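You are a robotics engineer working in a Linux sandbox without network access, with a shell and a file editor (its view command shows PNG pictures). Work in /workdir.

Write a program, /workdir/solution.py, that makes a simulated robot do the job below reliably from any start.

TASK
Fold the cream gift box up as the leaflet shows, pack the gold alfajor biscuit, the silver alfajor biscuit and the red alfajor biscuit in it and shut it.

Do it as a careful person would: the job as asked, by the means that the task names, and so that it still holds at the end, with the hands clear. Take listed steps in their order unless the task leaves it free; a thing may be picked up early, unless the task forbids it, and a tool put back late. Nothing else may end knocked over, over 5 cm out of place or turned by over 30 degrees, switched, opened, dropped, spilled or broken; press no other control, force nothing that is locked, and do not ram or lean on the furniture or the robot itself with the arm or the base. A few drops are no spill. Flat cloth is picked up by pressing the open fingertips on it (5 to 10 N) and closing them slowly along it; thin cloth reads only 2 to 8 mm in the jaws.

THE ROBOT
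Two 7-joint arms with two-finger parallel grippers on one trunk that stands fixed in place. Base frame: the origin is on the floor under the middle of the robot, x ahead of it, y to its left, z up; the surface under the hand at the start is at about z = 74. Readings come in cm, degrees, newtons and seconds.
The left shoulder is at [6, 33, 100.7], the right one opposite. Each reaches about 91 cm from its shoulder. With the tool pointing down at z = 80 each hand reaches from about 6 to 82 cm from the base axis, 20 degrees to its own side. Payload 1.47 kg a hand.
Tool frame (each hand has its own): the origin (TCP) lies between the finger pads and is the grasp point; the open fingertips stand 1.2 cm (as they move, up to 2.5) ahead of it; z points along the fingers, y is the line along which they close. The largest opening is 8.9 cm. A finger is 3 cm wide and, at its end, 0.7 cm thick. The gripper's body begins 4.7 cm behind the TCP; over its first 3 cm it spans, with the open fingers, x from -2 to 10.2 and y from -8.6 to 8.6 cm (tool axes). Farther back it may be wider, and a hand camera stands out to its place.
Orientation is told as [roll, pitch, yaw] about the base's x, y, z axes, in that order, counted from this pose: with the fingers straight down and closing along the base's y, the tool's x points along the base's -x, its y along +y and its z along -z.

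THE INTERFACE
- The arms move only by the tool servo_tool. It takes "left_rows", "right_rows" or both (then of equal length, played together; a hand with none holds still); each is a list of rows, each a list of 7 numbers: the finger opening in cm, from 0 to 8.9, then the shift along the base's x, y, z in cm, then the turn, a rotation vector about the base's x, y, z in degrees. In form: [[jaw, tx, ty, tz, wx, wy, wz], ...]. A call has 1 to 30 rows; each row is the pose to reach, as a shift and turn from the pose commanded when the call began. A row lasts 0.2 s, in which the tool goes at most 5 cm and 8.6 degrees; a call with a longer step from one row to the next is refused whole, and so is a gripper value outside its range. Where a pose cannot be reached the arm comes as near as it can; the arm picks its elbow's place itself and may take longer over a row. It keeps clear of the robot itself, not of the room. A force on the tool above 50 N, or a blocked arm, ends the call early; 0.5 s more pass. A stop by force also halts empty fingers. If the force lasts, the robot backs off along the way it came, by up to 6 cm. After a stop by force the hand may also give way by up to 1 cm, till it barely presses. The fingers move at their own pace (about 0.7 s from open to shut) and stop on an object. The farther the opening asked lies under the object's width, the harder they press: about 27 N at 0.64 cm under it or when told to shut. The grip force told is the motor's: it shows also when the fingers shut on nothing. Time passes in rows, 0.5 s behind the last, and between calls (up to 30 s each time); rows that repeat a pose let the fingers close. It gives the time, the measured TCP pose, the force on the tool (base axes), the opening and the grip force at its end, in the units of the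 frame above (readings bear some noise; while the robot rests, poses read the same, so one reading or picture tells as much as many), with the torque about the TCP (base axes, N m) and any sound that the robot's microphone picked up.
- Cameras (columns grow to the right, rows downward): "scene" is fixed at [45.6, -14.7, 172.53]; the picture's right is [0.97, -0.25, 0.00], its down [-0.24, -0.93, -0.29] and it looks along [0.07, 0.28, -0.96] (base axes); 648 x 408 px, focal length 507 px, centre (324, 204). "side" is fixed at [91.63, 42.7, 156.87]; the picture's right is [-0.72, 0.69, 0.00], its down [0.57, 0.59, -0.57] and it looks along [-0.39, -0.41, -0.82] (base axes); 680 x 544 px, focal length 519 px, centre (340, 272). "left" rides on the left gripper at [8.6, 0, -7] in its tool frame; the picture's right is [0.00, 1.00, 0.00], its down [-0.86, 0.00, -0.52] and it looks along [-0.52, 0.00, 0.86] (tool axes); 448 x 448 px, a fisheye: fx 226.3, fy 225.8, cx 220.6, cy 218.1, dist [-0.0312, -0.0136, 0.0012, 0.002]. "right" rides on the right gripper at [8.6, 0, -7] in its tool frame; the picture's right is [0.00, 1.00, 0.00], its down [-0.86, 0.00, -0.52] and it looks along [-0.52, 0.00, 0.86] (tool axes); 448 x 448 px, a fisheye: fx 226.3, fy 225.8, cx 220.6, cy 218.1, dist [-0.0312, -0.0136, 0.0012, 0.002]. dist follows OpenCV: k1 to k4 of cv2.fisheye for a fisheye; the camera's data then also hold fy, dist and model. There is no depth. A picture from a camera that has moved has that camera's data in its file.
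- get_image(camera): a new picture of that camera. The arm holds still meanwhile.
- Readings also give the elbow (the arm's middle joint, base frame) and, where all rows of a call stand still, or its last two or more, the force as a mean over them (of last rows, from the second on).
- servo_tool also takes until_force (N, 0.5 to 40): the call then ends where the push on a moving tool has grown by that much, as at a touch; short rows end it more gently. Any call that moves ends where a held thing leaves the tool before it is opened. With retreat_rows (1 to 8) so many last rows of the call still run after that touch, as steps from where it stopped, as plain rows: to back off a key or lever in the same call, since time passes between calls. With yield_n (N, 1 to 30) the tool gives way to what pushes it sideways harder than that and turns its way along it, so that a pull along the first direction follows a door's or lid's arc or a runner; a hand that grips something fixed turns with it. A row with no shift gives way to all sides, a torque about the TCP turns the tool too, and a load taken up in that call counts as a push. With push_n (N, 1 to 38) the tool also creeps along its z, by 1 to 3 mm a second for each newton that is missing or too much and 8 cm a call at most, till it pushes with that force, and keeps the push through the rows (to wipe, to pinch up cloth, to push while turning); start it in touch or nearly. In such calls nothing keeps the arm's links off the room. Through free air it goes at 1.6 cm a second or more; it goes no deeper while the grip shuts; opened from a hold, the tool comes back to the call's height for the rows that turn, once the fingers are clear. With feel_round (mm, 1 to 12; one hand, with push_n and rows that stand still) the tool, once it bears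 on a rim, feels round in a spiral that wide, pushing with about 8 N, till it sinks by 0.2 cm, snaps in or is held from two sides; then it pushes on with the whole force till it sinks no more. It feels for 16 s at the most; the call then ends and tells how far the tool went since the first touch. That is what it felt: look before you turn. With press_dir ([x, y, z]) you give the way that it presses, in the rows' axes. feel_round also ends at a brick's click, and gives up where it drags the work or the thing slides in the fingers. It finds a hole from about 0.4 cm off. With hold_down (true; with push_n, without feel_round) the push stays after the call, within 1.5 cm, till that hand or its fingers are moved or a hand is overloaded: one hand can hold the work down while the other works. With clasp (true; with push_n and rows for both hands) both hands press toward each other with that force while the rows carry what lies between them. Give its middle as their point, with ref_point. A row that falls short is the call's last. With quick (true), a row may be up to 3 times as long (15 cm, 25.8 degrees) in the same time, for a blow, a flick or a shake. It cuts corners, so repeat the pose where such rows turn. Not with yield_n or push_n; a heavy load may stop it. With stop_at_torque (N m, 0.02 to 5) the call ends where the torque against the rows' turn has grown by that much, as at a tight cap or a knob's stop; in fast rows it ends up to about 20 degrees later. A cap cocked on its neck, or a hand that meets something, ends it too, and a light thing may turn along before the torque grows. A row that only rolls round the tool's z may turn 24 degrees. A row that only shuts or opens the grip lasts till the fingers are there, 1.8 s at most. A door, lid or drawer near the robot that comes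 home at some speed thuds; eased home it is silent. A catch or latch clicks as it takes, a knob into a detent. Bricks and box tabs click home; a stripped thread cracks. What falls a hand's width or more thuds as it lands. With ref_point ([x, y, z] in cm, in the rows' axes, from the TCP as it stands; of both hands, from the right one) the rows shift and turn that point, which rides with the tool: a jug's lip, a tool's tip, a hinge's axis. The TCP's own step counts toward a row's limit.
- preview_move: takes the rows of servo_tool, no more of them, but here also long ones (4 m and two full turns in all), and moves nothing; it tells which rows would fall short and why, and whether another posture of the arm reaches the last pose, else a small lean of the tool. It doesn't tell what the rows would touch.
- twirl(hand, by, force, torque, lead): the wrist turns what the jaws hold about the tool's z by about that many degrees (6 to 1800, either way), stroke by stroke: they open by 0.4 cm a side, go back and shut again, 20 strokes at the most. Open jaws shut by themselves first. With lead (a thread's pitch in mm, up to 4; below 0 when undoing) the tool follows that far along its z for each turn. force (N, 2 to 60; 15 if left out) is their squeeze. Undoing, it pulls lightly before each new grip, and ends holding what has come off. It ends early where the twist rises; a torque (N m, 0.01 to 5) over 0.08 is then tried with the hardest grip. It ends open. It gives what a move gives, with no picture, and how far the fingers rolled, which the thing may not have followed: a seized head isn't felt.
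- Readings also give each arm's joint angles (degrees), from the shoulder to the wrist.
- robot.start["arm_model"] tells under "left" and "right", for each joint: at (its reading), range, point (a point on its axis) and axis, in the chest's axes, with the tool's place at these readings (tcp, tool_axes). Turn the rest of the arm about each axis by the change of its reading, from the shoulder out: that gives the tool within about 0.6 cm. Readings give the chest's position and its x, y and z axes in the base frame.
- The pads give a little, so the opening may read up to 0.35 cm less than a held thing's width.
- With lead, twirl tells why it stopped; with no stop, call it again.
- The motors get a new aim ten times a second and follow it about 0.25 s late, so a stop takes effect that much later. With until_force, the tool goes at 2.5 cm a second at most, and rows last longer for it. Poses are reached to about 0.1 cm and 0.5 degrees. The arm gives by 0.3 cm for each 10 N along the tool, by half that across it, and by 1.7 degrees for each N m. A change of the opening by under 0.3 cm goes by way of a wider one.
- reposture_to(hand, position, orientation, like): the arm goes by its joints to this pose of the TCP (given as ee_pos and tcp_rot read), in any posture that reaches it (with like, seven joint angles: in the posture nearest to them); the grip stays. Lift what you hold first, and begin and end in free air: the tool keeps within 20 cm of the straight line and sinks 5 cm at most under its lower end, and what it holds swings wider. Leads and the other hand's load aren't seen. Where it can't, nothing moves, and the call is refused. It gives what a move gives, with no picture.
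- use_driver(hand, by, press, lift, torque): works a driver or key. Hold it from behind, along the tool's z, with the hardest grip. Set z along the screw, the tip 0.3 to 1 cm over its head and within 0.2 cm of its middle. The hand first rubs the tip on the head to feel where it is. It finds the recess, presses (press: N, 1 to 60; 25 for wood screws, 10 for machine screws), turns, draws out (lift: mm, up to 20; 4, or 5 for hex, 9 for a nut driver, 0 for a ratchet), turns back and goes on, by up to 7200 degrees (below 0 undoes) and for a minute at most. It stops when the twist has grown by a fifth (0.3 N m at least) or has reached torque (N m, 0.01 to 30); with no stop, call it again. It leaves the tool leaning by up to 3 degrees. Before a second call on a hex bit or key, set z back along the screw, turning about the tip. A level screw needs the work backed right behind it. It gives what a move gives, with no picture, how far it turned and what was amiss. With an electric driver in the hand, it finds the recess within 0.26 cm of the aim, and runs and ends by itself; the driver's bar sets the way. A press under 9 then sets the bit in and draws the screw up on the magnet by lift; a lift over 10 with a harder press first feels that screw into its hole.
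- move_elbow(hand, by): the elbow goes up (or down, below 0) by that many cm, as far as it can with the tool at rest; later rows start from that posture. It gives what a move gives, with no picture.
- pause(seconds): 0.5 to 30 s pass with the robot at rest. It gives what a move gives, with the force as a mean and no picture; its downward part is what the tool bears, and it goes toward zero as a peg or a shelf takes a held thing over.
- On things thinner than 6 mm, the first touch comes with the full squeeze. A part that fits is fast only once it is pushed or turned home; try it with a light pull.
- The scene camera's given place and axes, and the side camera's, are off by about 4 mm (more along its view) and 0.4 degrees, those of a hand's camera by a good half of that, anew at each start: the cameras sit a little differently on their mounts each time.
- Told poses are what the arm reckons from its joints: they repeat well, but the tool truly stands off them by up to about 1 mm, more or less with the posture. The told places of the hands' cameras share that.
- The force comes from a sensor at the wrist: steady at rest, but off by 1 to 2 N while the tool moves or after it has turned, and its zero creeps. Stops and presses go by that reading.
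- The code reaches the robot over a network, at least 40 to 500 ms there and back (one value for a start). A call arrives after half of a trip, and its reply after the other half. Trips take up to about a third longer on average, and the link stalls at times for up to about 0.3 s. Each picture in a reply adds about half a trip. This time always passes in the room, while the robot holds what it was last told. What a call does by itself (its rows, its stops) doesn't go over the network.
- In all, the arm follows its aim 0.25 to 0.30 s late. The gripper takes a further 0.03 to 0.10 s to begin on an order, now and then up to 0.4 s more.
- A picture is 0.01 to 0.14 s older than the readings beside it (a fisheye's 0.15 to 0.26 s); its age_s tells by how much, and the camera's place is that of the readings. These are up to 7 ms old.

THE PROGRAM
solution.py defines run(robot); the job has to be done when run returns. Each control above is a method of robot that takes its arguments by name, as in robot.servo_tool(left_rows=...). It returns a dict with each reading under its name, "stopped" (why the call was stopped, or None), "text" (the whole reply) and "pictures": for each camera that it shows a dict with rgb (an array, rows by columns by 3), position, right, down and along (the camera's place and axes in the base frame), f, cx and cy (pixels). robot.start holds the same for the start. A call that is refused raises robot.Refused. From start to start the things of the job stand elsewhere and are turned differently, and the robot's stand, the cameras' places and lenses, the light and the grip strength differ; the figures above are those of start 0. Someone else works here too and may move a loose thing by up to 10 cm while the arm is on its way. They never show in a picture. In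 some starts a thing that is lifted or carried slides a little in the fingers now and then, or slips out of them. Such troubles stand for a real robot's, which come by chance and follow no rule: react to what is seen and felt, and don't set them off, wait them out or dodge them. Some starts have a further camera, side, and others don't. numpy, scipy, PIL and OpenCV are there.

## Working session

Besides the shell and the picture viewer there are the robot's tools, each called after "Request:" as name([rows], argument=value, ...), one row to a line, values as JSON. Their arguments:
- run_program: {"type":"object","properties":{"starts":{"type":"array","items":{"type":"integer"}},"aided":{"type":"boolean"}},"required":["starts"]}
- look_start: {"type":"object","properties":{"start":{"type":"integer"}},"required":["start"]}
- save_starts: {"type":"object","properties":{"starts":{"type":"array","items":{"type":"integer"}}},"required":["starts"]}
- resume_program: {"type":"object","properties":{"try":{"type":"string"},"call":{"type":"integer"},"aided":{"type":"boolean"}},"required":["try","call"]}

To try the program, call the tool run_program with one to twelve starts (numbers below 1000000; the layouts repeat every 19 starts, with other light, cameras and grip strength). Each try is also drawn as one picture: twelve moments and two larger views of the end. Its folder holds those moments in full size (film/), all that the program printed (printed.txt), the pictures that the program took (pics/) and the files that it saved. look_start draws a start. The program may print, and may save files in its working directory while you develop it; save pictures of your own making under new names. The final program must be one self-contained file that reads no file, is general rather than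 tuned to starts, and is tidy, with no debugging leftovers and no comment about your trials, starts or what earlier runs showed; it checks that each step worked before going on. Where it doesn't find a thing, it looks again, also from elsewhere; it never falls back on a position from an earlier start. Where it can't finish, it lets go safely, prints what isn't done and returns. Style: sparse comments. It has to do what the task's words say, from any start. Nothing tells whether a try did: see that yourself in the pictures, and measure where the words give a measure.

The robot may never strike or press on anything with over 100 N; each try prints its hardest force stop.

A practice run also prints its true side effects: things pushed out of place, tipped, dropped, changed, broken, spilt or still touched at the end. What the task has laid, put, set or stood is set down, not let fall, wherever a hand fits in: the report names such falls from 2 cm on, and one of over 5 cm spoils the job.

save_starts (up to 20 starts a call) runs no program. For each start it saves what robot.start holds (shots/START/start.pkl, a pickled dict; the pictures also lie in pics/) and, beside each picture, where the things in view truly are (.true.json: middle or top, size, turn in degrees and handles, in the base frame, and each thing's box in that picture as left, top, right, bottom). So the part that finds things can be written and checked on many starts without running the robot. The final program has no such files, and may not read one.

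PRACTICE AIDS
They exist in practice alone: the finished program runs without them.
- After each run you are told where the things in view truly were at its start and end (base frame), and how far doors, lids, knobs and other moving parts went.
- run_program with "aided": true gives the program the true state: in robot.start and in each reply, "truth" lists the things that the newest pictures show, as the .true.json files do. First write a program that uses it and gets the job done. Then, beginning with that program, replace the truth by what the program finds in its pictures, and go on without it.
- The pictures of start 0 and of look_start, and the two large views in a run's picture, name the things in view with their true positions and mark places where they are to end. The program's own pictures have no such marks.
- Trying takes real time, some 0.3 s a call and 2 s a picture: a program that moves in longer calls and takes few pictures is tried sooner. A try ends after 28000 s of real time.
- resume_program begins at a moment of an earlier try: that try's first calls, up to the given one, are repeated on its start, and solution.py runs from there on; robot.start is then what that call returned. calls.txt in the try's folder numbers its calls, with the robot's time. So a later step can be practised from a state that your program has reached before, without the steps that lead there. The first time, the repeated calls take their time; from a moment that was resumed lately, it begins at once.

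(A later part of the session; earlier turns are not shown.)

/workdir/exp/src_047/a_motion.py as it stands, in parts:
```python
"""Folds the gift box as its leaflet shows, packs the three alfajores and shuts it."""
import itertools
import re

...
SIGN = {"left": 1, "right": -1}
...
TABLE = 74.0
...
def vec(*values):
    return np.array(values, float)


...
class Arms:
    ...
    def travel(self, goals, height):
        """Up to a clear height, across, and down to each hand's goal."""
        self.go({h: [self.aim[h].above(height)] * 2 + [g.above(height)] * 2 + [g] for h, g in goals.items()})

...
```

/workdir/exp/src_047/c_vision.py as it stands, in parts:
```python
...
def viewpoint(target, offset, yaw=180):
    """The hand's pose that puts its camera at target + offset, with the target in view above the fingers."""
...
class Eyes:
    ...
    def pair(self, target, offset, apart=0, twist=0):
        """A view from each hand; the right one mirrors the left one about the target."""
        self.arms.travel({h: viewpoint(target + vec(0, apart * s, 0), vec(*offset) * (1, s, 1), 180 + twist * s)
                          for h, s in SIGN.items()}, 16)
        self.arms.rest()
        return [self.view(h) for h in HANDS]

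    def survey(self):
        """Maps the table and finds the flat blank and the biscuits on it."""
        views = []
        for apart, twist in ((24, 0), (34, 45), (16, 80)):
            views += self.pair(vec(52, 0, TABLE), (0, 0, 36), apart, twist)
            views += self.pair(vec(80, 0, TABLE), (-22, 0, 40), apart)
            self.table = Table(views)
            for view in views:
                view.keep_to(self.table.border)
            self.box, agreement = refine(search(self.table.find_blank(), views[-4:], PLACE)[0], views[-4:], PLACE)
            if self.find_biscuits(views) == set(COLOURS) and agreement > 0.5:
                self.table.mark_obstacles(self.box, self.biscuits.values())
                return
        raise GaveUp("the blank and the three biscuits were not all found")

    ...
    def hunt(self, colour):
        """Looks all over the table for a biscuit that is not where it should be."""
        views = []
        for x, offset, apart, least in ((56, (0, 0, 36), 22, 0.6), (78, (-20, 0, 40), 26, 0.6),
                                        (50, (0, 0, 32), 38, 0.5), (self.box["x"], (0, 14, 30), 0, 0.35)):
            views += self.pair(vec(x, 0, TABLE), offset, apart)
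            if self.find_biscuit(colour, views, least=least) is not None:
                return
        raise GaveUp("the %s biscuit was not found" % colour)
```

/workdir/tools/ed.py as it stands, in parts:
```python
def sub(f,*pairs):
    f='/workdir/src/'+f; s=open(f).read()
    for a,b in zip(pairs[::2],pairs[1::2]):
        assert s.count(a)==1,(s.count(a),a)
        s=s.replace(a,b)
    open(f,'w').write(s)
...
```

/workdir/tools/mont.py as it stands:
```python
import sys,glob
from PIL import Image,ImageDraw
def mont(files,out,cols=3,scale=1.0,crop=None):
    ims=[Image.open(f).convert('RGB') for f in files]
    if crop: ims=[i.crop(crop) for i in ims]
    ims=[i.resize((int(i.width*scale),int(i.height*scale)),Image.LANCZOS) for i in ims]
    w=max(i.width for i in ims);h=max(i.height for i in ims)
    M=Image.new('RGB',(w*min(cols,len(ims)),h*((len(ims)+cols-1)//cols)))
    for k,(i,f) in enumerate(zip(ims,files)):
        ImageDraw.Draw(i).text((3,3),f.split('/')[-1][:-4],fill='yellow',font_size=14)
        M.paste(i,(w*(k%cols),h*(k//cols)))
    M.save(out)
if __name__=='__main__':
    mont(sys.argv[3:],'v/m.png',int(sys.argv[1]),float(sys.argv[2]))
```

```bash
cd /workdir && cat src/e_pack.py src/f_job.py src/dev.py
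```

```text
class Packer:
    """Moves the biscuits, always low over the table."""

    def __init__(self, arms, eyes):
        self.arms, self.eyes = arms, eyes

    def others(self, colour):
        return np.array([p for c, p in self.eyes.biscuits.items() if c != colour])

    def clearance(self, pose, colour, walls):
        """The least gap round a hand that comes straight down to the pose."""
        half = pose.jaw / 2
        balls = vec(*[(x, s * (half + r), z, r) for x in (-1.2, 0, 1.2) for s in (1, -1) for z, r in ((0.3, 0.35), (3.5, 0.5))],
                    (0, half + 2.5, 7, 2), (0, -half - 2.5, 7, 2), (0, 0, 13, 5), (-9.5, 0, 9.5, 3))
        centres, radii, table = pose.tip + balls[:, :3] @ pose.rot.T, balls[:, 3], self.eyes.table
        gaps = [table.at(table.room, centres) - radii,
                np.linalg.norm((centres[:12, None] - self.others(colour))[..., :2], axis=-1).min(1) - RADIUS - radii[:12]]
        if len(walls):
            apart = centres[:, None] - walls
            apart[..., 2] = np.maximum(apart[..., 2], 0)
            gaps.append(np.linalg.norm(apart, axis=-1).min(1) - radii)
        return min(gap.min() for gap in gaps)

    def plan(self, colour, goal):
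        """The hand and its pose at the biscuit that leave the most room there and at the goal.

        The fingertips stay level with each other, below the biscuit's widest part, however the hand leans.
        """
        place = self.eyes.biscuits[colour]
        hand = "left" if place[1] + goal[1] > 0 else "right"
        walls = np.vstack([rim[1] for rim in self.eyes.box.rims()])
        walls = walls[walls[:, 2] > TABLE + 1]
        options = []
        for twist, lean, jaw in itertools.product(range(-105, 106, 15), range(0, 51, 10), (8.0, 7.0, 6.3)):
            yaw = wrap(self.eyes.box["angle"], 15) + twist * SIGN[hand]
            stretch = max(np.linalg.norm(p - heading(yaw) * 24 * sin(lean) - shoulder(hand)) for p in (place, goal))
            if stretch > 68 or abs(twist) * lean > 1500:
                continue
            rot = turn(heading(yaw - 90), lean) @ turn(UP, 180 + yaw)
            offset = heading(yaw) * min(0.9, lean / 35) + UP * (0.22 + 1.4 * sin(lean))
            take, put = (Pose.at_tip(p + offset, rot, 5.2) for p in (place, goal))
            gap = min(self.clearance(take.with_jaw(jaw), colour, walls), jaw / 2 - RADIUS)
            gap += min(self.clearance(put.with_jaw(6.2), colour, walls), 1)
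            options.append((gap + 0.01 * jaw - 0.02 * lean - 0.001 * abs(twist) - 0.1 * (twist < 0), take.with_jaw(jaw)))
        if not options:
            raise GaveUp("the %s biscuit is out of reach" % colour)
        return hand, max(options, key=lambda option: option[0])[1]

    def sight(self, hand, colour, near):
        """Looks for the biscuit below the hand, and farther afield if need be; True if it lies near that place."""
        arms, eyes, pose = self.arms, self.eyes, self.arms.aim[hand]
        arms.rest()
        place = eyes.find_biscuit(colour, [eyes.view(hand)], near)
        if place is None:  # the foil may glare
            arms.travel({hand: pose.above(16).moved(vec(-6, 0, 0))}, 16)
            arms.rest()
            place = eyes.find_biscuit(colour, [eyes.view(hand)], near)
            arms.travel({hand: pose}, 16)
        if place is None:
            eyes.hunt(colour)
        return place is not None and np.linalg.norm(place - near) < 1.5

    def fetch(self, colour, goal, route):
        """One attempt to take the biscuit and set it down at the goal; route gives the way from where it lies."""
        arms, before = self.arms, self.eyes.biscuits[colour]
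        hand, take = self.plan(colour, goal)
        arms.take_posture()
        arms.travel({hand: take.moved(UP * 7), OTHER[hand]: parked(OTHER[hand])}, 16)
        if not self.sight(hand, colour, before):
            return False
        if self.eyes.box.holds(goal):
            self.eyes.check_box()
        place = self.eyes.biscuits[colour]
        take = take.moved(place - before)
        arms.go({hand: take.moved(UP * 5)})
        if not arms.move({hand: take}, 0.5, until_force=6):
            arms.grip(hand, HOLD)
            held = take.with_jaw(HOLD)
            if arms.move({hand: [held.moved(p - place) for p in route(place)]}, 2, stop_on_loss=True) != "lost":
                down = arms.aim[hand].at_height(held.tip[2] + goal[2] - 2 * TABLE - 0.05)
                arms.move({hand: down}, 0.3, until_force=4)
            arms.grip(hand, 6.2)
        arms.go({hand: arms.aim[hand].at_height(7.7)}, 2)
        return self.sight(hand, colour, goal)

    def put_aside(self, colour, cost):
        """Moves a biscuit to the free spot of the table for which the map cost is lowest."""
        table = self.eyes.table
        for _ in range(7):
            place = self.eyes.biscuits[colour]
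            stretch = np.linalg.norm(table.points - shoulder("left" if place[1] > 0 else "right"), axis=-1)
            apart = np.linalg.norm(table.points[:, :, None] - self.others(colour), axis=-1).min(-1)
            lack = sum(np.maximum(0, short) for short in (8 - table.inset, 14 - table.room, 11 - apart, stretch - 62,
                                                          38 - stretch, 10 - table.points[..., 1] * np.sign(place[1])))
            total = cost + 5 * lack + 0.2 * np.linalg.norm(table.points - place, axis=-1)
            goal = vec(*table.points.reshape(-1, 3)[total.argmin(), :2], TABLE)

            def route(start):
                line = np.linspace(start, goal, 30)[:, None]
                lift = 2.5 if np.linalg.norm(line - self.others(colour), axis=-1).min() < 8 else 1.2
                return [start + UP * lift] * 2 + [goal + UP * lift]

            if self.fetch(colour, goal, route):
                return
        raise GaveUp("the %s biscuit could not be moved" % colour)

    def put_in(self, colour, slots):
        """Lifts a biscuit just over the box's nearer side and sets it down in its slot."""
        eyes, box, (x, y) = self.eyes, self.eyes.box, slots[colour]
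        ahead, aside = box.local(eyes.biscuits[colour])
        if not box.holds(eyes.biscuits[colour]) and (abs(ahead) > 12 or abs(aside) < 12.5):
            self.put_aside(colour, np.linalg.norm(eyes.table.points - box.point(0, 21 * np.sign(aside)), axis=-1))

        def route(start):
            if box.holds(start):
                return [start + UP * 2.8] * 2 + [box.point(x, y, 2.8)]
            s = np.sign(box.local(start)[1])
            over = [box.point(x, u * s, z) for u, z in ((16, 2.5), (14.5, 4.9), (13.5, 4.9), (6.3, 4.9), (6, 4.9))]
            return [start + UP * 2.5] * 2 + over + [box.point(x, y, 2.8)]

        self.fetch(colour, box.point(x, y, CARD), route)


class Job:
    def __init__(self, robot):
        self.arms = Arms(robot)
        self.eyes = Eyes(self.arms)
        self.folder, self.packer = Folder(self.arms, self.eyes), Packer(self.arms, self.eyes)
        self.middle, self.packed = None, False

    def steps(self):
        return [("finding the things", self.find_things), ("laying the blank square", self.lay_square),
                ("folding the sides up", self.sides), ("turning the ears in", self.ears),
                ("folding and locking the front wall", self.front_wall), ("folding the back wall", self.back_wall),
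                ("folding the lid's flap and wings", self.flap_and_wings), ("packing the biscuits", self.pack),
                ("shutting the lid", self.shut)]

    def until(self, done, action, *shapes, tries=4, **view):
        """Acts, then looks at the box, until done(box); shapes hold the angles that the action may leave."""
        trouble = "it does not stay as it should"
        for _ in range(tries):
            try:
                action()
            except Failed as why:
                trouble = why
                self.arms.let_go()
            if done(self.eyes.look(*shapes, **view)):
                return
        raise GaveUp(trouble)

    def make_room(self):
        """Takes biscuits out of the way of the blank as it slides and turns."""
        eyes = self.eyes
        slid = [eyes.box.placed(p, eyes.box["angle"]) for p in np.linspace(eyes.box.middle, self.middle, 8)]
        gap = np.min([eyes.table.distance_to(b) for b in slid]
                     + [np.linalg.norm(eyes.table.points - self.middle, axis=-1) - 21.5], 0) - RADIUS
        eyes.find_biscuits(eyes.views)
        near = [c for c in COLOURS if eyes.table.at(gap, eyes.biscuits[c])[0] < 2.5 and not self.packed]
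        for colour in near:
            self.packer.put_aside(colour, 5 * np.maximum(0, 7 - gap))
        if near:
            eyes.look()

    def bring(self, angle, on_back=False, shift=(0, 0)):
        """Gets the box to the working place, turned to the angle, standing on its base or lying on its back wall."""
        middle, fold = self.middle + vec(*shift, 0), self.eyes.box["back wall"] + self.eyes.box["tipped"]

        def there(box):
            return (abs(wrap(box["angle"] - angle)) < 7 and np.linalg.norm(box.middle - middle) < 2.5
                    and abs(box["tipped"] - fold * on_back) < 15)

        def move():
            self.make_room()
            if self.eyes.box["left side"] < 50:
                self.folder.slide_blank(middle)
            else:
                self.folder.carry(middle, angle, fold * on_back)

        if not there(self.eyes.box):
            self.until(there, move, *({"tipped": a, "back wall": fold - a} for a in (0, fold) if fold > 15), tries=8)

    def fold(self, done, action, *shapes, place=(0,), **view):
        def attempt():
            self.make_room()
            self.bring(*place)
            action()

        self.until(done, attempt, *shapes, **view)

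    def find_things(self):
        self.arms.take_posture()
        self.eyes.survey()
        table = self.eyes.table
        spots = grid((table.edge + 9, -6), (table.edge + 25, 7), 0.5, 0).reshape(-1, 3)
        cost = (abs(spots[:, 0] - max(54, table.edge + 12)) + 0.7 * abs(spots[:, 1] - 1)
                + 10 * np.maximum(0, 24 - table.at(table.room, spots)))
        self.middle = spots[cost.argmin()]

    def lay_square(self):
        self.eyes.look()
        self.bring(0)
        self.eyes.calibrate()

    def sides(self):
        for panel in ("left side", "right side"):
            self.fold(lambda box: box[panel] > 68, lambda: self.folder.fold_up(panel, 4.35, 140, -10), {panel: 82})

    def ears(self):
        for side in ("right", "left"):
            panels = {end: "%s %s ear" % (side, end) for end in ("front", "back")}
            self.fold(lambda box: min(box[p] for p in panels.values()) > 55,
                      lambda: self.folder.ears(side, [e for e, p in panels.items() if self.eyes.box[p] <= 55]),
                      {side + " side": 80, **dict.fromkeys(panels.values(), 86)})

    def front_wall(self):
        def roll():
            crease, bend = self.folder.crease("front wall"), self.eyes.box["wall top"] + self.eyes.box["inner wall"]
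            if bend < 35:
                crease = self.folder.raise_front()
            else:
                self.folder.hold(crease, -8.3, 20, crease.pose(4, 12, 20), 46)
            if self.eyes.box["front wall"] < 82:
                self.arms.clicks = 0
                self.folder.roll_in(crease, sprung=bend > 63)
            else:
                self.arms.travel({crease.hand: crease.pose(-0.7, 1.2, 0, 4)}, 8)
            self.folder.squeeze_wall(crease)
            self.folder.seat_tabs(crease)

        square = dict.fromkeys(("front wall", "wall top", "inner wall", "left side", "right side"), 90)
        self.fold(lambda box: box["front wall"] > 82 and self.arms.clicks >= 2, roll,
                  square, {"front wall": 45, "wall top": 50, "inner wall": 25}, place=(90,))
        self.eyes.box.update({**square, "left front ear": 90, "right front ear": 90})
        self.eyes.box, _ = refine(self.eyes.box, self.eyes.views, PLACE)

    def back_wall(self):
        self.fold(lambda box: box["tipped"] + box["back wall"] > 30, self.folder.raise_back,
                  {"tipped": 44, "back wall": 0}, {"tipped": 0, "back wall": 44}, place=(90,))

    def flap_and_wings(self):
        self.fold(lambda box: box["flap"] > 38, lambda: self.folder.fold_up("flap", 3.45, 100, -7, 32, 14),
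                  {"flap": 54}, place=(90, True))
        nearer = min(0, max(52, self.eyes.table.edge + 4) - self.middle[0])
        for side in HANDS:
            peaks = itertools.count(152, 6)
            self.fold(lambda box: box[side + " wing"] > 88, lambda: self.folder.wing(side, next(peaks)),
                      {side + " wing": 95}, place=(0, True, (nearer, 0)))
        self.bring(0)

    def pack(self):
        eyes = self.eyes
        y = 5.8 if eyes.biscuits["silver"][1] > eyes.biscuits["red"][1] else -5.8
        slots = {"gold": vec(0.3, 0), "silver": vec(0.3, y), "red": vec(0.3, -y)}

        def astray():
            """The biscuits that are outside, or in the way of the flap, a wing or another biscuit."""
            eyes.find_biscuits(eyes.views)
            at = {c: eyes.box.local(eyes.biscuits[c]) for c in COLOURS}
            clear = {c: p for c, p in at.items() if -0.9 < p[0] < 3 and abs(p[1]) < 6.6}
            taken = {**slots, **clear}
            gap = {c: min(np.linalg.norm(at[c] - p) for other, p in taken.items() if other != c) for c in COLOURS}
            return [c for c in COLOURS if c not in clear or gap[c] < 5.2 and np.linalg.norm(at[c] - slots[c]) > 0.7]

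        self.until(lambda box: not astray(), lambda: self.packer.put_in(astray()[0], slots), tries=14)
        self.packed = True

    def shut(self):
        def closed(box):
            return box["back wall"] > 68 and box["back wall"] + box["lid"] > 170

        self.fold(closed, self.folder.shut, {"back wall": 88, "lid": 92, "flap": 88}, {"back wall": 60, "lid": 45},
                  place=(90, False, (0, 6 - self.middle[1])), offset=(0, 27, 20))
        self.arms.let_go()


def run(robot):
    job = Job(robot)
    steps = job.steps()
    for i, (name, step) in enumerate(steps):
        try:
            step()
        except (Failed, GaveUp, robot.Refused) as why:
            job.arms.let_go()
            print("Stopped while %s: %s. Not done: %s." % (name, why, ", ".join(n for n, _ in steps[i:])))
            return
    print("The box is folded, packed and shut.")

import pickle, builtins
np.set_printoptions(precision=2,suppress=True,linewidth=200)
def print(*a):
    if str(a[0]).startswith(('Stopped','The box')): builtins.print(*a)
    open('log.txt','a').write(' '.join(map(str,a))+'\n')
class Spy:
    def __init__(s,robot):
        s._r=robot; s.start=robot.start; s.Refused=robot.Refused; s.seen={}; s.n=0; s._note(robot.start)
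    def _note(s,r):
        s.seen={e['name'][15:] if e['name'].startswith('cream') else e['name']+str(i):e for i,e in enumerate(r.get('truth',[]))}
    def state(s):
        t=''
        if '' in s.seen:
            b=s.seen['']; t+=' box%s %.0f/%.0f'%(b['centre'],wrap(b['yaw']+90),b['tilt'])
        for n,e in sorted(s.seen.items()):
            if 'now' in e and abs(e['now'])>1.5: t+=' %s=%.0f'%(''.join(x[0] for x in n.split()).upper(),e['now'])
        return t
    def __getattr__(s,name):
        def call(**kw):
            import sys
            r=getattr(s._r,name)(**kw); s._note(r); s.n+=1
            f=sys._getframe(1)
            while f.f_code.co_name in('move','go','travel','wait','grip') : f=f.f_back
            if 'left_ee_pos' in r: open('joints.txt','a').write(repr([s.n,f.f_code.co_name]+[list(map(float,r[h+k])) for h in HANDS for k in ('_joint angles','_elbow','_ee_pos','_tcp_rot')])+'\n')
            if 'left_ee_pos' in r and f.f_code.co_name not in('rest','take_posture'):
                t='%d %.0fs %s'%(s.n,r['time_s'],f.f_code.co_name)
                for h in HANDS:
                    p=Pose(r[h+'_ee_pos'],Rotation.from_euler('xyz',r[h+'_tcp_rot'],degrees=True).as_matrix(),r[h+'_gripper_width'])
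                    F=r[h+'_wrist_force']
                    if h+'_rows' in kw or kw.get('hand')==h: t+=' %s(%.1f %.1f %.2f w%.1f)'%(h[0].upper(),*(p.tip-UP*TABLE),p.jaw)
                    if h+'_rows' in kw and f.f_code.co_name=='fetch' and p.jaw<5.6: t+=' w%.2f g%.1f'%(p.jaw,r[h+'_grasp_force'])
                    if np.linalg.norm(F)>1.2: t+=' F%s(%.0f %.0f %.0f)'%(h[0],*F)
                st=s.state(); old=getattr(s,'_st','').split() if '_st' in s.__dict__ else []
                box,_,rest=st.partition('/'); parts=[x for x in rest.split()[1:] if x not in old]
                if st[:st.find('/')+3]!=s.__dict__.get('_st','')[:st.find('/')+3]: t+=box+'/'+(rest.split() or [''])[0]
                s._st=st
                print(t,*parts)
                extra=[l[:170] for l in r['text'].split('\n') if not l.startswith(('left_','right_','time_s','chest')) and 'joints allow' not in l and 'stops so far' not in l]
                if extra: print('   !',extra)
            return r
        return call
_run,_look,_refine,_fb,_cal,_steps=run,Eyes.look,refine,Eyes.find_biscuit,Eyes.calibrate,Job.steps
DEV={}
def refine(box,views,names,cameras=()):
    b,q=_refine(box,views,names,cameras); r=DEV['r']; t=''
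    if '' in r.seen:
        e=r.seen['']; a=e['yaw']+90; p=vec(*e['centre'])+heading(a)*5.65*(cos(e['tilt'])-1)
        t='err(%.2f %.2f %.1f)'%(b['x']-p[0],b['y']-p[1],wrap(b['angle']-a))
    tr=lambda n:'/%.0f'%r.seen[n]['now'] if n in r.seen else '/%.0f'%r.seen['']['tilt'] if n=='tipped' and '' in r.seen else ''
    print('== %d fit q%.2f'%(r.n,q),t,*['%s=%.1f%s'%(n,b[n],tr(n.replace('wing','lid wing').replace('flap','lid flap'))) for n in names],*[c.error for c in cameras])
    pickle.dump((dict(box),dict(b),names,q,r.seen,[(v.lens,v.camera.gains,v.camera.error) for v in views],DEV['job'].eyes.table.border),open('fit%03d.pkl'%r.n,'wb'))
    return b,q
def fb(s,c,views,*a,**k):
    p=_fb(s,c,views,*a,**k); T=[vec(*e['centre']) for n,e in DEV['r'].seen.items() if n.startswith('alf')]
    print('  b',c,None if p is None else p[:2],*([min(((p-t)[:2] for t in T),key=np.linalg.norm)] if T and p is not None else []))
    return p
Eyes.find_biscuit=fb
Failed.__init__=lambda s,*a:print('## FAILED',*a)
def steps(job):
    DEV['job']=job; e=job.eyes; out=[]
    def wrapd(i,n,f):
        def g():
            print('## %d step %d %s'%(DEV['r'].n,i,n))
            if i: pickle.dump(dict(i=i,n=DEV['r'].n,box=dict(e.box),table=e.table.__dict__,biscuits=e.biscuits,middle=job.middle,cams={h:c.__dict__ for h,c in e.cameras.items()},aim={h:a.__dict__ for h,a in job.arms.aim.items()}),open('state%d.pkl'%i,'wb'))
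            f()
        return n,g
    out=[wrapd(i,*s) for i,s in enumerate(_steps(job))][:DEV.get('last',99)+1]
    if 'state' in DEV:
        import zlib,base64
        S=pickle.loads(zlib.decompress(base64.b64decode(DEV['state']))); DEV['r'].n+=S['n']
        e.box=Box(S['box']); e.table=Table.__new__(Table); e.table.__dict__=S['table']; e.biscuits=S['biscuits']; job.middle=S['middle']
        for h in HANDS: e.cameras[h].__dict__=S['cams'][h]; job.arms.aim[h].__dict__=S['aim'][h]
        e.views=[e.view(h) for h in HANDS]; out=out[S['i']:]
    return out
Job.steps=steps
def run(robot):
    DEV['r']=Spy(robot); _run(DEV['r'])
_bs=bare_share
def bare_share(c):
    v=_bs(c); print('  bare %.3f'%v); return v
_hunt=Eyes.hunt
def hunt(s,c):
    print('## hunt',c); _hunt(s,c)
Eyes.hunt=hunt
_sd=Arms.subdivide
def sd(s,paths,step):
    d=_sd(s,paths,step); n=len(next(iter(d.values()))[:30])
    pickle.dump((DEV['r'].n+1,{h:[(p.pos,p.rot,p.jaw) for p in d.get(h,[s.aim[h]]*n)[:30]] for h in HANDS}),open('paths.pkl','ab')); return d
Arms.subdivide=sd
```

```bash
cd /workdir && ls runs/047_start34/ runs/047_start34/pics | head -50; cat runs/047_start34/log.txt | head -50; python3 tools/mont.py 4 0.8 $(ls runs/047_start34/pics/*.png | head -12)
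```

```text
runs/047_start34/:
calls.txt
film
film.png
fit013.pkl
fit021.pkl
joints.txt
log.txt
paths.pkl
pics
printed.txt
solution.py

runs/047_start34/pics:
000_left.json
000_left.png
000_right.json
000_right.png
000_scene.json
000_scene.png
000_side.json
000_side.png
010_left.json
010_left.png
011_right.json
011_right.png
015_left.json
015_left.png
016_right.json
016_right.png
020_left.json
020_left.png
021_right.json
021_right.png
025_left.json
025_left.png
026_right.json
026_right.png
1 1s __init__ box[59.9, -5.7, 74.1] -68/0
## 1 step 0 finding the things
6 16s pair L(45.7 24.0 24.81 w0.0) Fl(-2 3 0) R(45.7 -24.0 24.80 w0.0) Fr(8 -3 -3)
10 21s pair L(57.9 24.0 27.25 w0.0) Fl(-1 2 -1) R(57.9 -24.0 27.15 w0.0) Fr(7 -4 -3)
== 13 fit q0.95 err(0.06 -0.18 0.3) x=60.0 y=-5.9 angle=-67.7
  b gold None
  b silver [ 44.33 -34.77] [0.23 0.03]
  b red [50.5 25.1] [-0.  -0.2]
14 29s pair L(47.6 29.6 24.80 w0.0) Fl(-2 2 0) R(47.5 -29.5 24.84 w0.0) Fr(7 -2 -3)
18 35s pair L(57.8 34.0 27.19 w0.0) Fl(-1 3 -1) R(57.9 -34.0 27.15 w0.0) Fr(7 -3 -3)
== 21 fit q0.95 err(0.05 -0.20 0.2) x=60.0 y=-5.9 angle=-67.8
  b gold None
  b silver [ 44.2 -35. ] [ 0.1 -0.2]
  b red [50.51 25.08] [ 0.01 -0.22]
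22 43s pair L(51.2 10.8 24.91 w0.0) Fl(-1 2 -0) R(50.9 -9.8 24.79 w0.0) Fr(6 -2 -2)
   ! ['left hand out of reach, approached as far as the arm can: row 13 (row 13: the arm would meet the other arm; short by 1.0 cm and 3.0 degrees)']
## FAILED a move ended early (out of reach)
23 45s let_go L(51.2 10.9 24.84 w1.5) Fl(-1 2 -0) R(50.9 -9.8 24.72 w1.5) Fr(5 -2 -2)
24 46s let_go L(51.2 10.9 24.95 w1.5) Fl(-1 2 -1) R(50.8 -9.6 26.04 w1.5) Fr(6 -2 -2)
   ! ['left hand out of reach, approached as far as the arm can: row 1 (row 1: the arm would meet the other arm; short by 1.2 cm and 0.0 degrees)']
25 49s let_go L(47.0 29.0 22.43 w0.0) Fl(-3 3 1) R(47.1 -30.1 15.91 w0.0) Fr(8 -2 -3)
Stopped while finding the things: a move ended early (out of reach). Not done: finding the things, laying the blank square, folding the sides up, turning the ears in, folding and locking the front wall, folding the back wall, folding the lid's flap and wings, packing the biscuits, shutting the lid.
```

View /workdir/v/m.png

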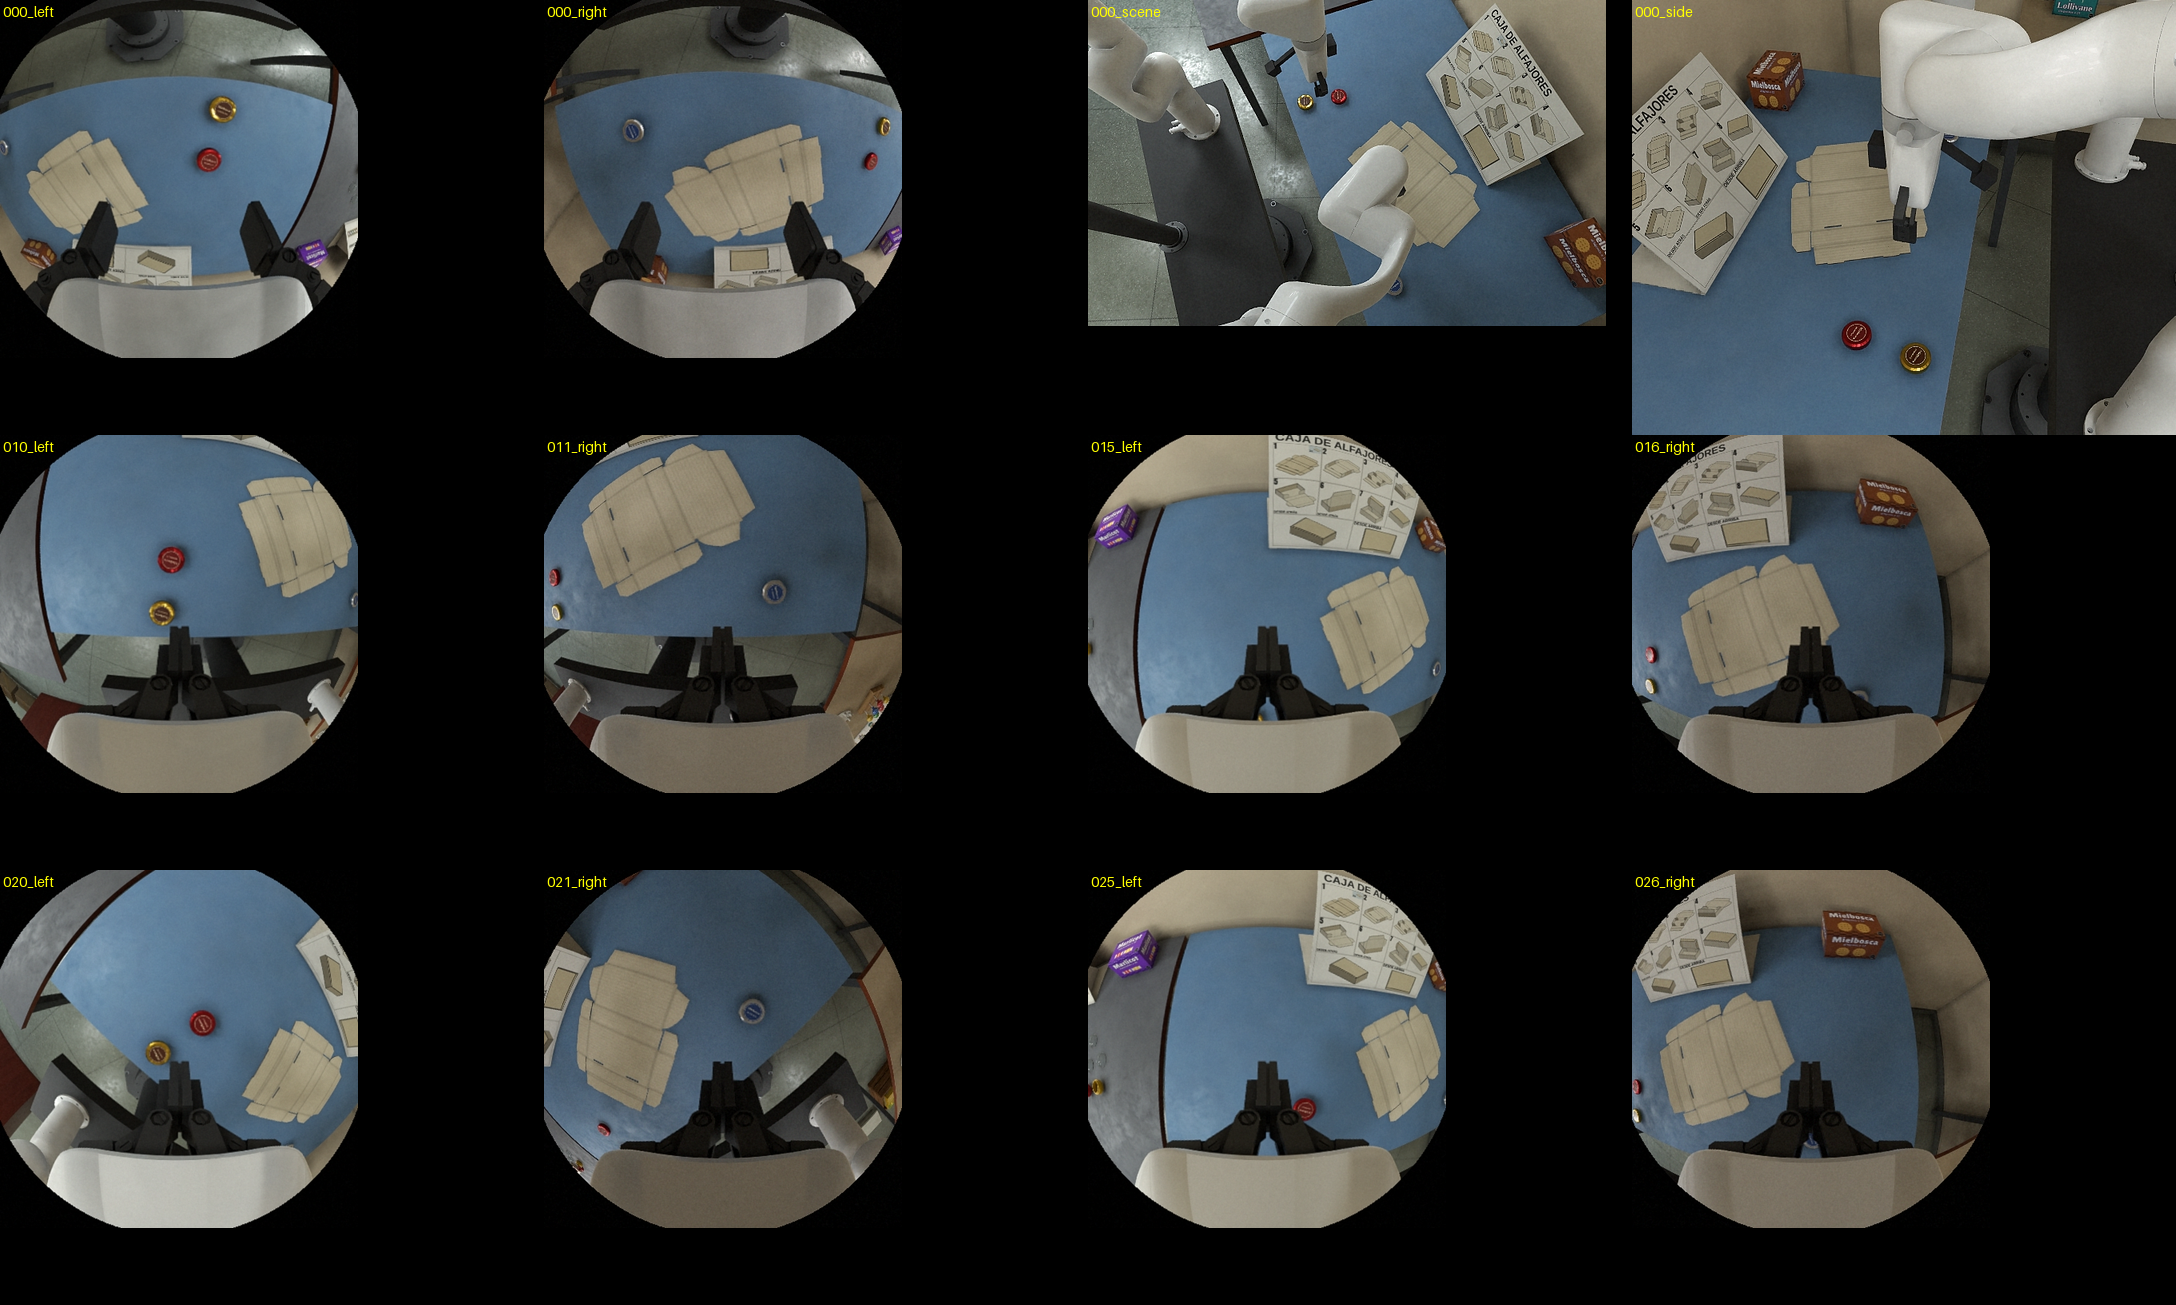

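```bash
cd /workdir && cat tools/ed.py && python3 - <<'P'
exec(open('tools/ed.py').read())
sub('a_motion.py','import itertools\n','import contextlib\nimport itertools\n')
sub('c_vision.py','''        self.arms.travel({h: viewpoint(target + vec(0, apart * s, 0), vec(*offset) * (1, s, 1), 180 + twist * s)
                          for h, s in SIGN.items()}, 16)
''','''        with contextlib.suppress(Failed):  # a view from short of the pose serves as well
            self.arms.travel({h: viewpoint(target + vec(0, apart * s, 0), vec(*offset) * (1, s, 1), 180 + twist * s)
                              for h, s in SIGN.items()}, 16)
''','''        for apart, twist in ((24, 0), (34, 45), (16, 80)):
            views += self.pair(vec(52, 0, TABLE), (0, 0, 36), apart, twist)
''','''        for x, apart in ((50, 24), (42, 32), (60, 18)):
            views += self.pair(vec(x, 0, TABLE), (0, 0, 36), apart)
''','(50, (0, 0, 32), 38, 0.5)','(44, (0, 0, 34), 34, 0.5)')
sub('f_job.py','''"inner wall": 25}, place=(90,))''','''"inner wall": 25}, place=(90,), tries=6)''')
P
tools/dev.sh
```

```text
def sub(f,*pairs):
    f='/workdir/src/'+f; s=open(f).read()
    for a,b in zip(pairs[::2],pairs[1::2]):
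        assert s.count(a)==1,(s.count(a),a)
        s=s.replace(a,b)
    open(f,'w').write(s)
def between(f,a,b,new):
    f='/workdir/src/'+f; s=open(f).read(); i=s.index(a); j=s.index(b,i) if b else len(s)
    open(f,'w').write(s[:i]+new+s[j:])
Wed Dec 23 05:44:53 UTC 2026
```

Request:
run_program(starts=[34,36,27,38,39,40,41,42,43,44,45,46], aided=true)

```text
start 34: the program ran to its end; ended at 1187 s after 573 calls; force stops 0; side effects: none; picture: runs/059_start34/film.png
truly, at the start (base frame, cm): cream gift box middle [59.9, -5.7, 74.1], turned -158.0 degrees; alfajor biscuit middle [39.6, 27.3, 74.9], turned 72.0 degrees; cream gift box inside top [60.0, -5.9, 74.3], turned -158.0 degrees; alfajor biscuit middle [44.1, -34.8, 74.9], turned -163.0 degrees; alfajor biscuit middle [50.5, 25.3, 74.9], turned 74.0 degrees; cream gift box right side middle [48.5, -10.4, 74.1], turned to 0.0 degrees (shut 90.0, open 0.0); cream gift box right back ear middle [51.4, -17.6, 74.1], turned to 0.0 degrees (shut 90.0, open 0.0); cream gift box right front ear middle [45.5, -3.0, 74.1], turned to -0.0 degrees (shut 90.0, open 0.0); cream gift box right lid wing middle [55.3, -24.2, 74.1], turned to 0.0 degrees (shut 90.0, open 0.0); cream gift box inner wall middle [55.1, 6.1, 74.1], turned to -0.0 degrees (shut 90.0, open 0.0); cream gift box back wall middle [62.8, -13.0, 74.1], turned to -0.0 degrees (shut 90.0, open 0.0); cream gift box wall top middle [56.0, 3.8, 74.1], turned to -0.0 degrees (shut 90.0, open 0.0); cream gift box lid middle [65.6, -19.8, 74.1], turned to -0.0 degrees (shut 90.0, open 0.0); cream gift box front wall middle [56.9, 1.5, 74.1], turned to -0.0 degrees (shut 90.0, open 0.0); cream gift box lid flap middle [68.2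, -26.1, 74.1], turned to 0.0 degrees (shut 90.0, open 0.0); cream gift box left front ear middle [68.3, 6.3, 74.1], turned to -0.0 degrees (shut 90.0, open 0.0)
truly, at the end (base frame, cm): cream gift box middle [54.0, 1.1, 74.1], turned -1.0 degrees; alfajor biscuit middle [54.1, 1.7, 75.2], turned 161.0 degrees; cream gift box inside top [54.0, 1.3, 74.3], turned -1.0 degrees; alfajor biscuit middle [59.8, 0.8, 75.2], turned -77.0 degrees; alfajor biscuit middle [48.1, 1.5, 75.2], turned 162.0 degrees; cream gift box left back ear middle [46.4, 6.6, 76.3], turned to 89.3 degrees (shut 90.0, open 0.0); cream gift box back wall middle [54.1, 6.9, 76.3], turned to 87.1 degrees (shut 90.0, open 0.0); cream gift box wall top middle [54.0, -4.2, 78.5], turned to 88.3 degrees (shut 90.0, open 0.0); cream gift box left front ear middle [46.5, -4.1, 76.3], turned to 89.5 degrees (shut 90.0, open 0.0); cream gift box front wall middle [54.0, -4.6, 76.3], turned to 89.3 degrees (shut 90.0, open 0.0); cream gift box inner wall middle [54.0, -3.8, 76.4], turned to 90.7 degrees (shut 90.0, open 0.0); cream gift box lid flap middle [54.0, -3.4, 76.7], turned to 86.3 degrees (shut 90.0, open 0.0); cream gift box lid middle [54.0, 1.8, 78.4], turned to 93.1 degrees (shut 90.0, open 0.0); cream gift box left lid wing middle [44.4, 1.7, 76.9], turned to 92.9 degrees (shut 90.0, open 0.0); cream gift box left side middle [43.9, 1.2, 76.3], turned to 89.6 degrees (shut 90.0, open 0.0); cream gift box right front ear middle [61.4, -4.3, 76.3], turned to 89.5 degrees (shut 90.0, open 0.0)
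truly, parts that move: cream gift box right side turns from 90 (shut) to 0 (open) degrees: 0 at the start, 0 to 138.8 on the way, 89 at the end; cream gift box right back ear turns from 90 (shut) to 0 (open) degrees: 0 at the start, -9.2 to 147 on the way, 89.3 at the end; cream gift box right front ear turns from 90 (shut) to 0 (open) degrees: -0 at the start, -9.2 to 146.5 on the way, 89.5 at the end; cream gift box right lid wing turns from 90 (shut) to 0 (open) degrees: 0 at the start, -0.1 to 158.2 on the way, 92.8 at the end; cream gift box inner wall turns from 90 (shut) to 0 (open) degrees: -0 at the start, -1.5 to 110 on the way, 90.7 at the end; cream gift box back wall turns from 90 (shut) to 0 (open) degrees: -0 at the start, -0.1 to 90.6 on the way, 87.1 at the end; cream gift box wall top turns from 90 (shut) to 0 (open) degrees: -0 at the start, -0.5 to 98.3 on the way, 88.3 at the end; cream gift box lid turns from 90 (shut) to 0 (open) degrees: -0 at the start, -0.1 to 93.1 on the way, 93.1 at the end
The box is folded, packed and shut.

start 36: the program ran to its end; ended at 1308 s after 676 calls; force stops 0; side effects: none; picture: runs/059_start36/film.png
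truly, at the start (base frame, cm): cream gift box middle [63.3, -3.3, 74.1], turned 117.0 degrees; alfajor biscuit middle [54.1, 19.4, 74.9], turned -62.0 degrees; cream gift box inside top [63.2, -3.4, 74.3], turned 117.0 degrees; alfajor biscuit middle [77.5, -24.6, 74.9], turned 77.0 degrees; alfajor biscuit middle [71.7, 21.0, 74.9], turned 85.0 degrees; cream gift box right front ear middle [64.8, 11.3, 74.1], turned to -0.0 degrees (shut 90.0, open 0.0); cream gift box right side middle [57.7, 7.6, 74.1], turned to 0.0 degrees (shut 90.0, open 0.0); cream gift box right back ear middle [50.8, 4.0, 74.1], turned to 0.0 degrees (shut 90.0, open 0.0); cream gift box lid flap middle [43.8, -13.4, 74.1], turned to 0.0 degrees (shut 90.0, open 0.0); cream gift box right lid wing middle [44.5, -0.4, 74.1], turned to 0.0 degrees (shut 90.0, open 0.0); cream gift box front wall middle [70.3, 0.3, 74.1], turned to -0.0 degrees (shut 90.0, open 0.0); cream gift box wall top middle [72.5, 1.4, 74.1], turned to -0.0 degrees (shut 90.0, open 0.0); cream gift box inner wall middle [74.7, 2.5, 74.1], turned to -0.0 degrees (shut 90.0, open 0.0); cream gift box lid middle [49.9, -10.3, 74.1], turned to -0.0 degrees (shut 90.0, open 0.0); cream gift box back wall middle [56.4, -6.9, 74.1], turned to -0.0 degrees (shut 90.0, open 0.0); cream gift box left lid wing middle [54.8, -20.4, 74.1], turned to 0.0 degrees (shut 90.0, open 0.0)
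truly, at the end (base frame, cm): cream gift box middle [55.5, 1.1, 74.1], turned 0.0 degrees; alfajor biscuit middle [55.5, 1.9, 75.2], turned 28.0 degrees; cream gift box inside top [55.5, 1.3, 74.3], turned 0.0 degrees; alfajor biscuit middle [61.2, 1.3, 75.2], turned 167.0 degrees; alfajor biscuit middle [49.4, 1.6, 75.2], turned 175.0 degrees; cream gift box left back ear middle [47.8, 6.4, 76.3], turned to 89.3 degrees (shut 90.0, open 0.0); cream gift box back wall middle [55.5, 6.9, 76.3], turned to 87.1 degrees (shut 90.0, open 0.0); cream gift box wall top middle [55.5, -4.2, 78.5], turned to 89.2 degrees (shut 90.0, open 0.0); cream gift box left front ear middle [48.1, -4.3, 76.3], turned to 89.5 degrees (shut 90.0, open 0.0); cream gift box front wall middle [55.5, -4.6, 76.3], turned to 89.3 degrees (shut 90.0, open 0.0); cream gift box inner wall middle [55.5, -3.9, 76.4], turned to 89.9 degrees (shut 90.0, open 0.0); cream gift box lid flap middle [55.5, -3.4, 76.6], turned to 85.9 degrees (shut 90.0, open 0.0); cream gift box lid middle [55.5, 1.8, 78.4], turned to 93.5 degrees (shut 90.0, open 0.0); cream gift box left lid wing middle [45.9, 1.5, 76.8], turned to 94.7 degrees (shut 90.0, open 0.0); cream gift box right back ear middle [63.2, 6.5, 76.3], turned to 89.3 degrees (shut 90.0, open 0.0); cream gift box left side middle [45.3, 1.0, 76.3], turned to 89.6 degrees (shut 90.0, open 0.0)
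truly, parts that move: cream gift box right front ear turns from 90 (shut) to 0 (open) degrees: -0 at the start, -10.3 to 150.5 on the way, 89.5 at the end; cream gift box right side turns from 90 (shut) to 0 (open) degrees: 0 at the start, -0.1 to 139.3 on the way, 89.1 at the end; cream gift box right back ear turns from 90 (shut) to 0 (open) degrees: 0 at the start, -10.3 to 147.4 on the way, 89.3 at the end; cream gift box lid flap turns from 90 (shut) to 0 (open) degrees: 0 at the start, 0 to 100 on the way, 85.9 at the end; cream gift box right lid wing turns from 90 (shut) to 0 (open) degrees: 0 at the start, -0.1 to 159.7 on the way, 94.1 at the end; cream gift box front wall turns from 90 (shut) to 0 (open) degrees: -0 at the start, -0 to 91.2 on the way, 89.3 at the end; cream gift box wall top turns from 90 (shut) to 0 (open) degrees: -0 at the start, -0.7 to 97.7 on the way, 89.2 at the end; cream gift box inner wall turns from 90 (shut) to 0 (open) degrees: -0 at the start, -0.8 to 106.1 on the way, 89.9 at the end
The box is folded, packed and shut.

start 27: the program ran to its end; ended at 1090 s after 627 calls; force stops 0; side effects: none; picture: runs/059_start27/film.png
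truly, at the start (base frame, cm): cream gift box middle [61.7, -1.0, 74.1], turned 122.0 degrees; alfajor biscuit middle [40.0, 17.4, 74.9], turned 163.0 degrees; cream gift box inside top [61.6, -1.1, 74.3], turned 122.0 degrees; alfajor biscuit middle [56.7, -37.1, 74.9], turned 101.0 degrees; alfajor biscuit middle [59.2, 20.4, 74.9], turned 54.0 degrees; cream gift box left lid wing middle [54.7, -18.8, 74.1], turned to 0.0 degrees (shut 90.0, open 0.0); cream gift box lid middle [48.9, -9.1, 74.1], turned to -0.0 degrees (shut 90.0, open 0.0); cream gift box lid flap middle [43.1, -12.8, 74.1], turned to 0.0 degrees (shut 90.0, open 0.0); cream gift box left back ear middle [61.7, -15.6, 74.1], turned to 0.0 degrees (shut 90.0, open 0.0); cream gift box back wall middle [55.1, -5.2, 74.1], turned to -0.0 degrees (shut 90.0, open 0.0); cream gift box left side middle [68.3, -11.4, 74.1], turned to 0.0 degrees (shut 90.0, open 0.0); cream gift box right lid wing middle [42.7, 0.2, 74.1], turned to 0.0 degrees (shut 90.0, open 0.0); cream gift box right back ear middle [48.6, 5.2, 74.1], turned to 0.0 degrees (shut 90.0, open 0.0); cream gift box left front ear middle [75.1, -7.1, 74.1], turned to -0.0 degrees (shut 90.0, open 0.0); cream gift box front wall middle [68.3, 3.2, 74.1], turned to -0.0 degrees (shut 90.0, open 0.0); cream gift box right side middle [55.1, 9.4, 74.1], turned to 0.0 degrees (shut 90.0, open 0.0)
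truly, at the end (base frame, cm): cream gift box middle [54.2, 1.1, 74.1], turned 0.0 degrees; alfajor biscuit middle [54.2, 1.7, 75.2], turned -107.0 degrees; cream gift box inside top [54.2, 1.3, 74.3], turned 0.0 degrees; alfajor biscuit middle [60.0, 0.9, 75.2], turned 177.0 degrees; alfajor biscuit middle [48.2, 1.5, 75.2], turned 143.0 degrees; cream gift box left back ear middle [46.5, 6.5, 76.3], turned to 89.3 degrees (shut 90.0, open 0.0); cream gift box back wall middle [54.3, 6.9, 76.3], turned to 87.0 degrees (shut 90.0, open 0.0); cream gift box wall top middle [54.2, -4.2, 78.5], turned to 88.2 degrees (shut 90.0, open 0.0); cream gift box left front ear middle [46.7, -4.2, 76.3], turned to 89.5 degrees (shut 90.0, open 0.0); cream gift box front wall middle [54.2, -4.6, 76.3], turned to 89.3 degrees (shut 90.0, open 0.0); cream gift box inner wall middle [54.2, -3.8, 76.4], turned to 90.8 degrees (shut 90.0, open 0.0); cream gift box lid flap middle [54.2, -3.4, 76.7], turned to 86.5 degrees (shut 90.0, open 0.0); cream gift box lid middle [54.2, 1.8, 78.5], turned to 92.8 degrees (shut 90.0, open 0.0); cream gift box left lid wing middle [44.6, 1.7, 76.9], turned to 94.1 degrees (shut 90.0, open 0.0); cream gift box right back ear middle [62.0, 6.4, 76.3], turned to 89.3 degrees (shut 90.0, open 0.0); cream gift box left side middle [44.1, 1.2, 76.3], turned to 89.6 degrees (shut 90.0, open 0.0)
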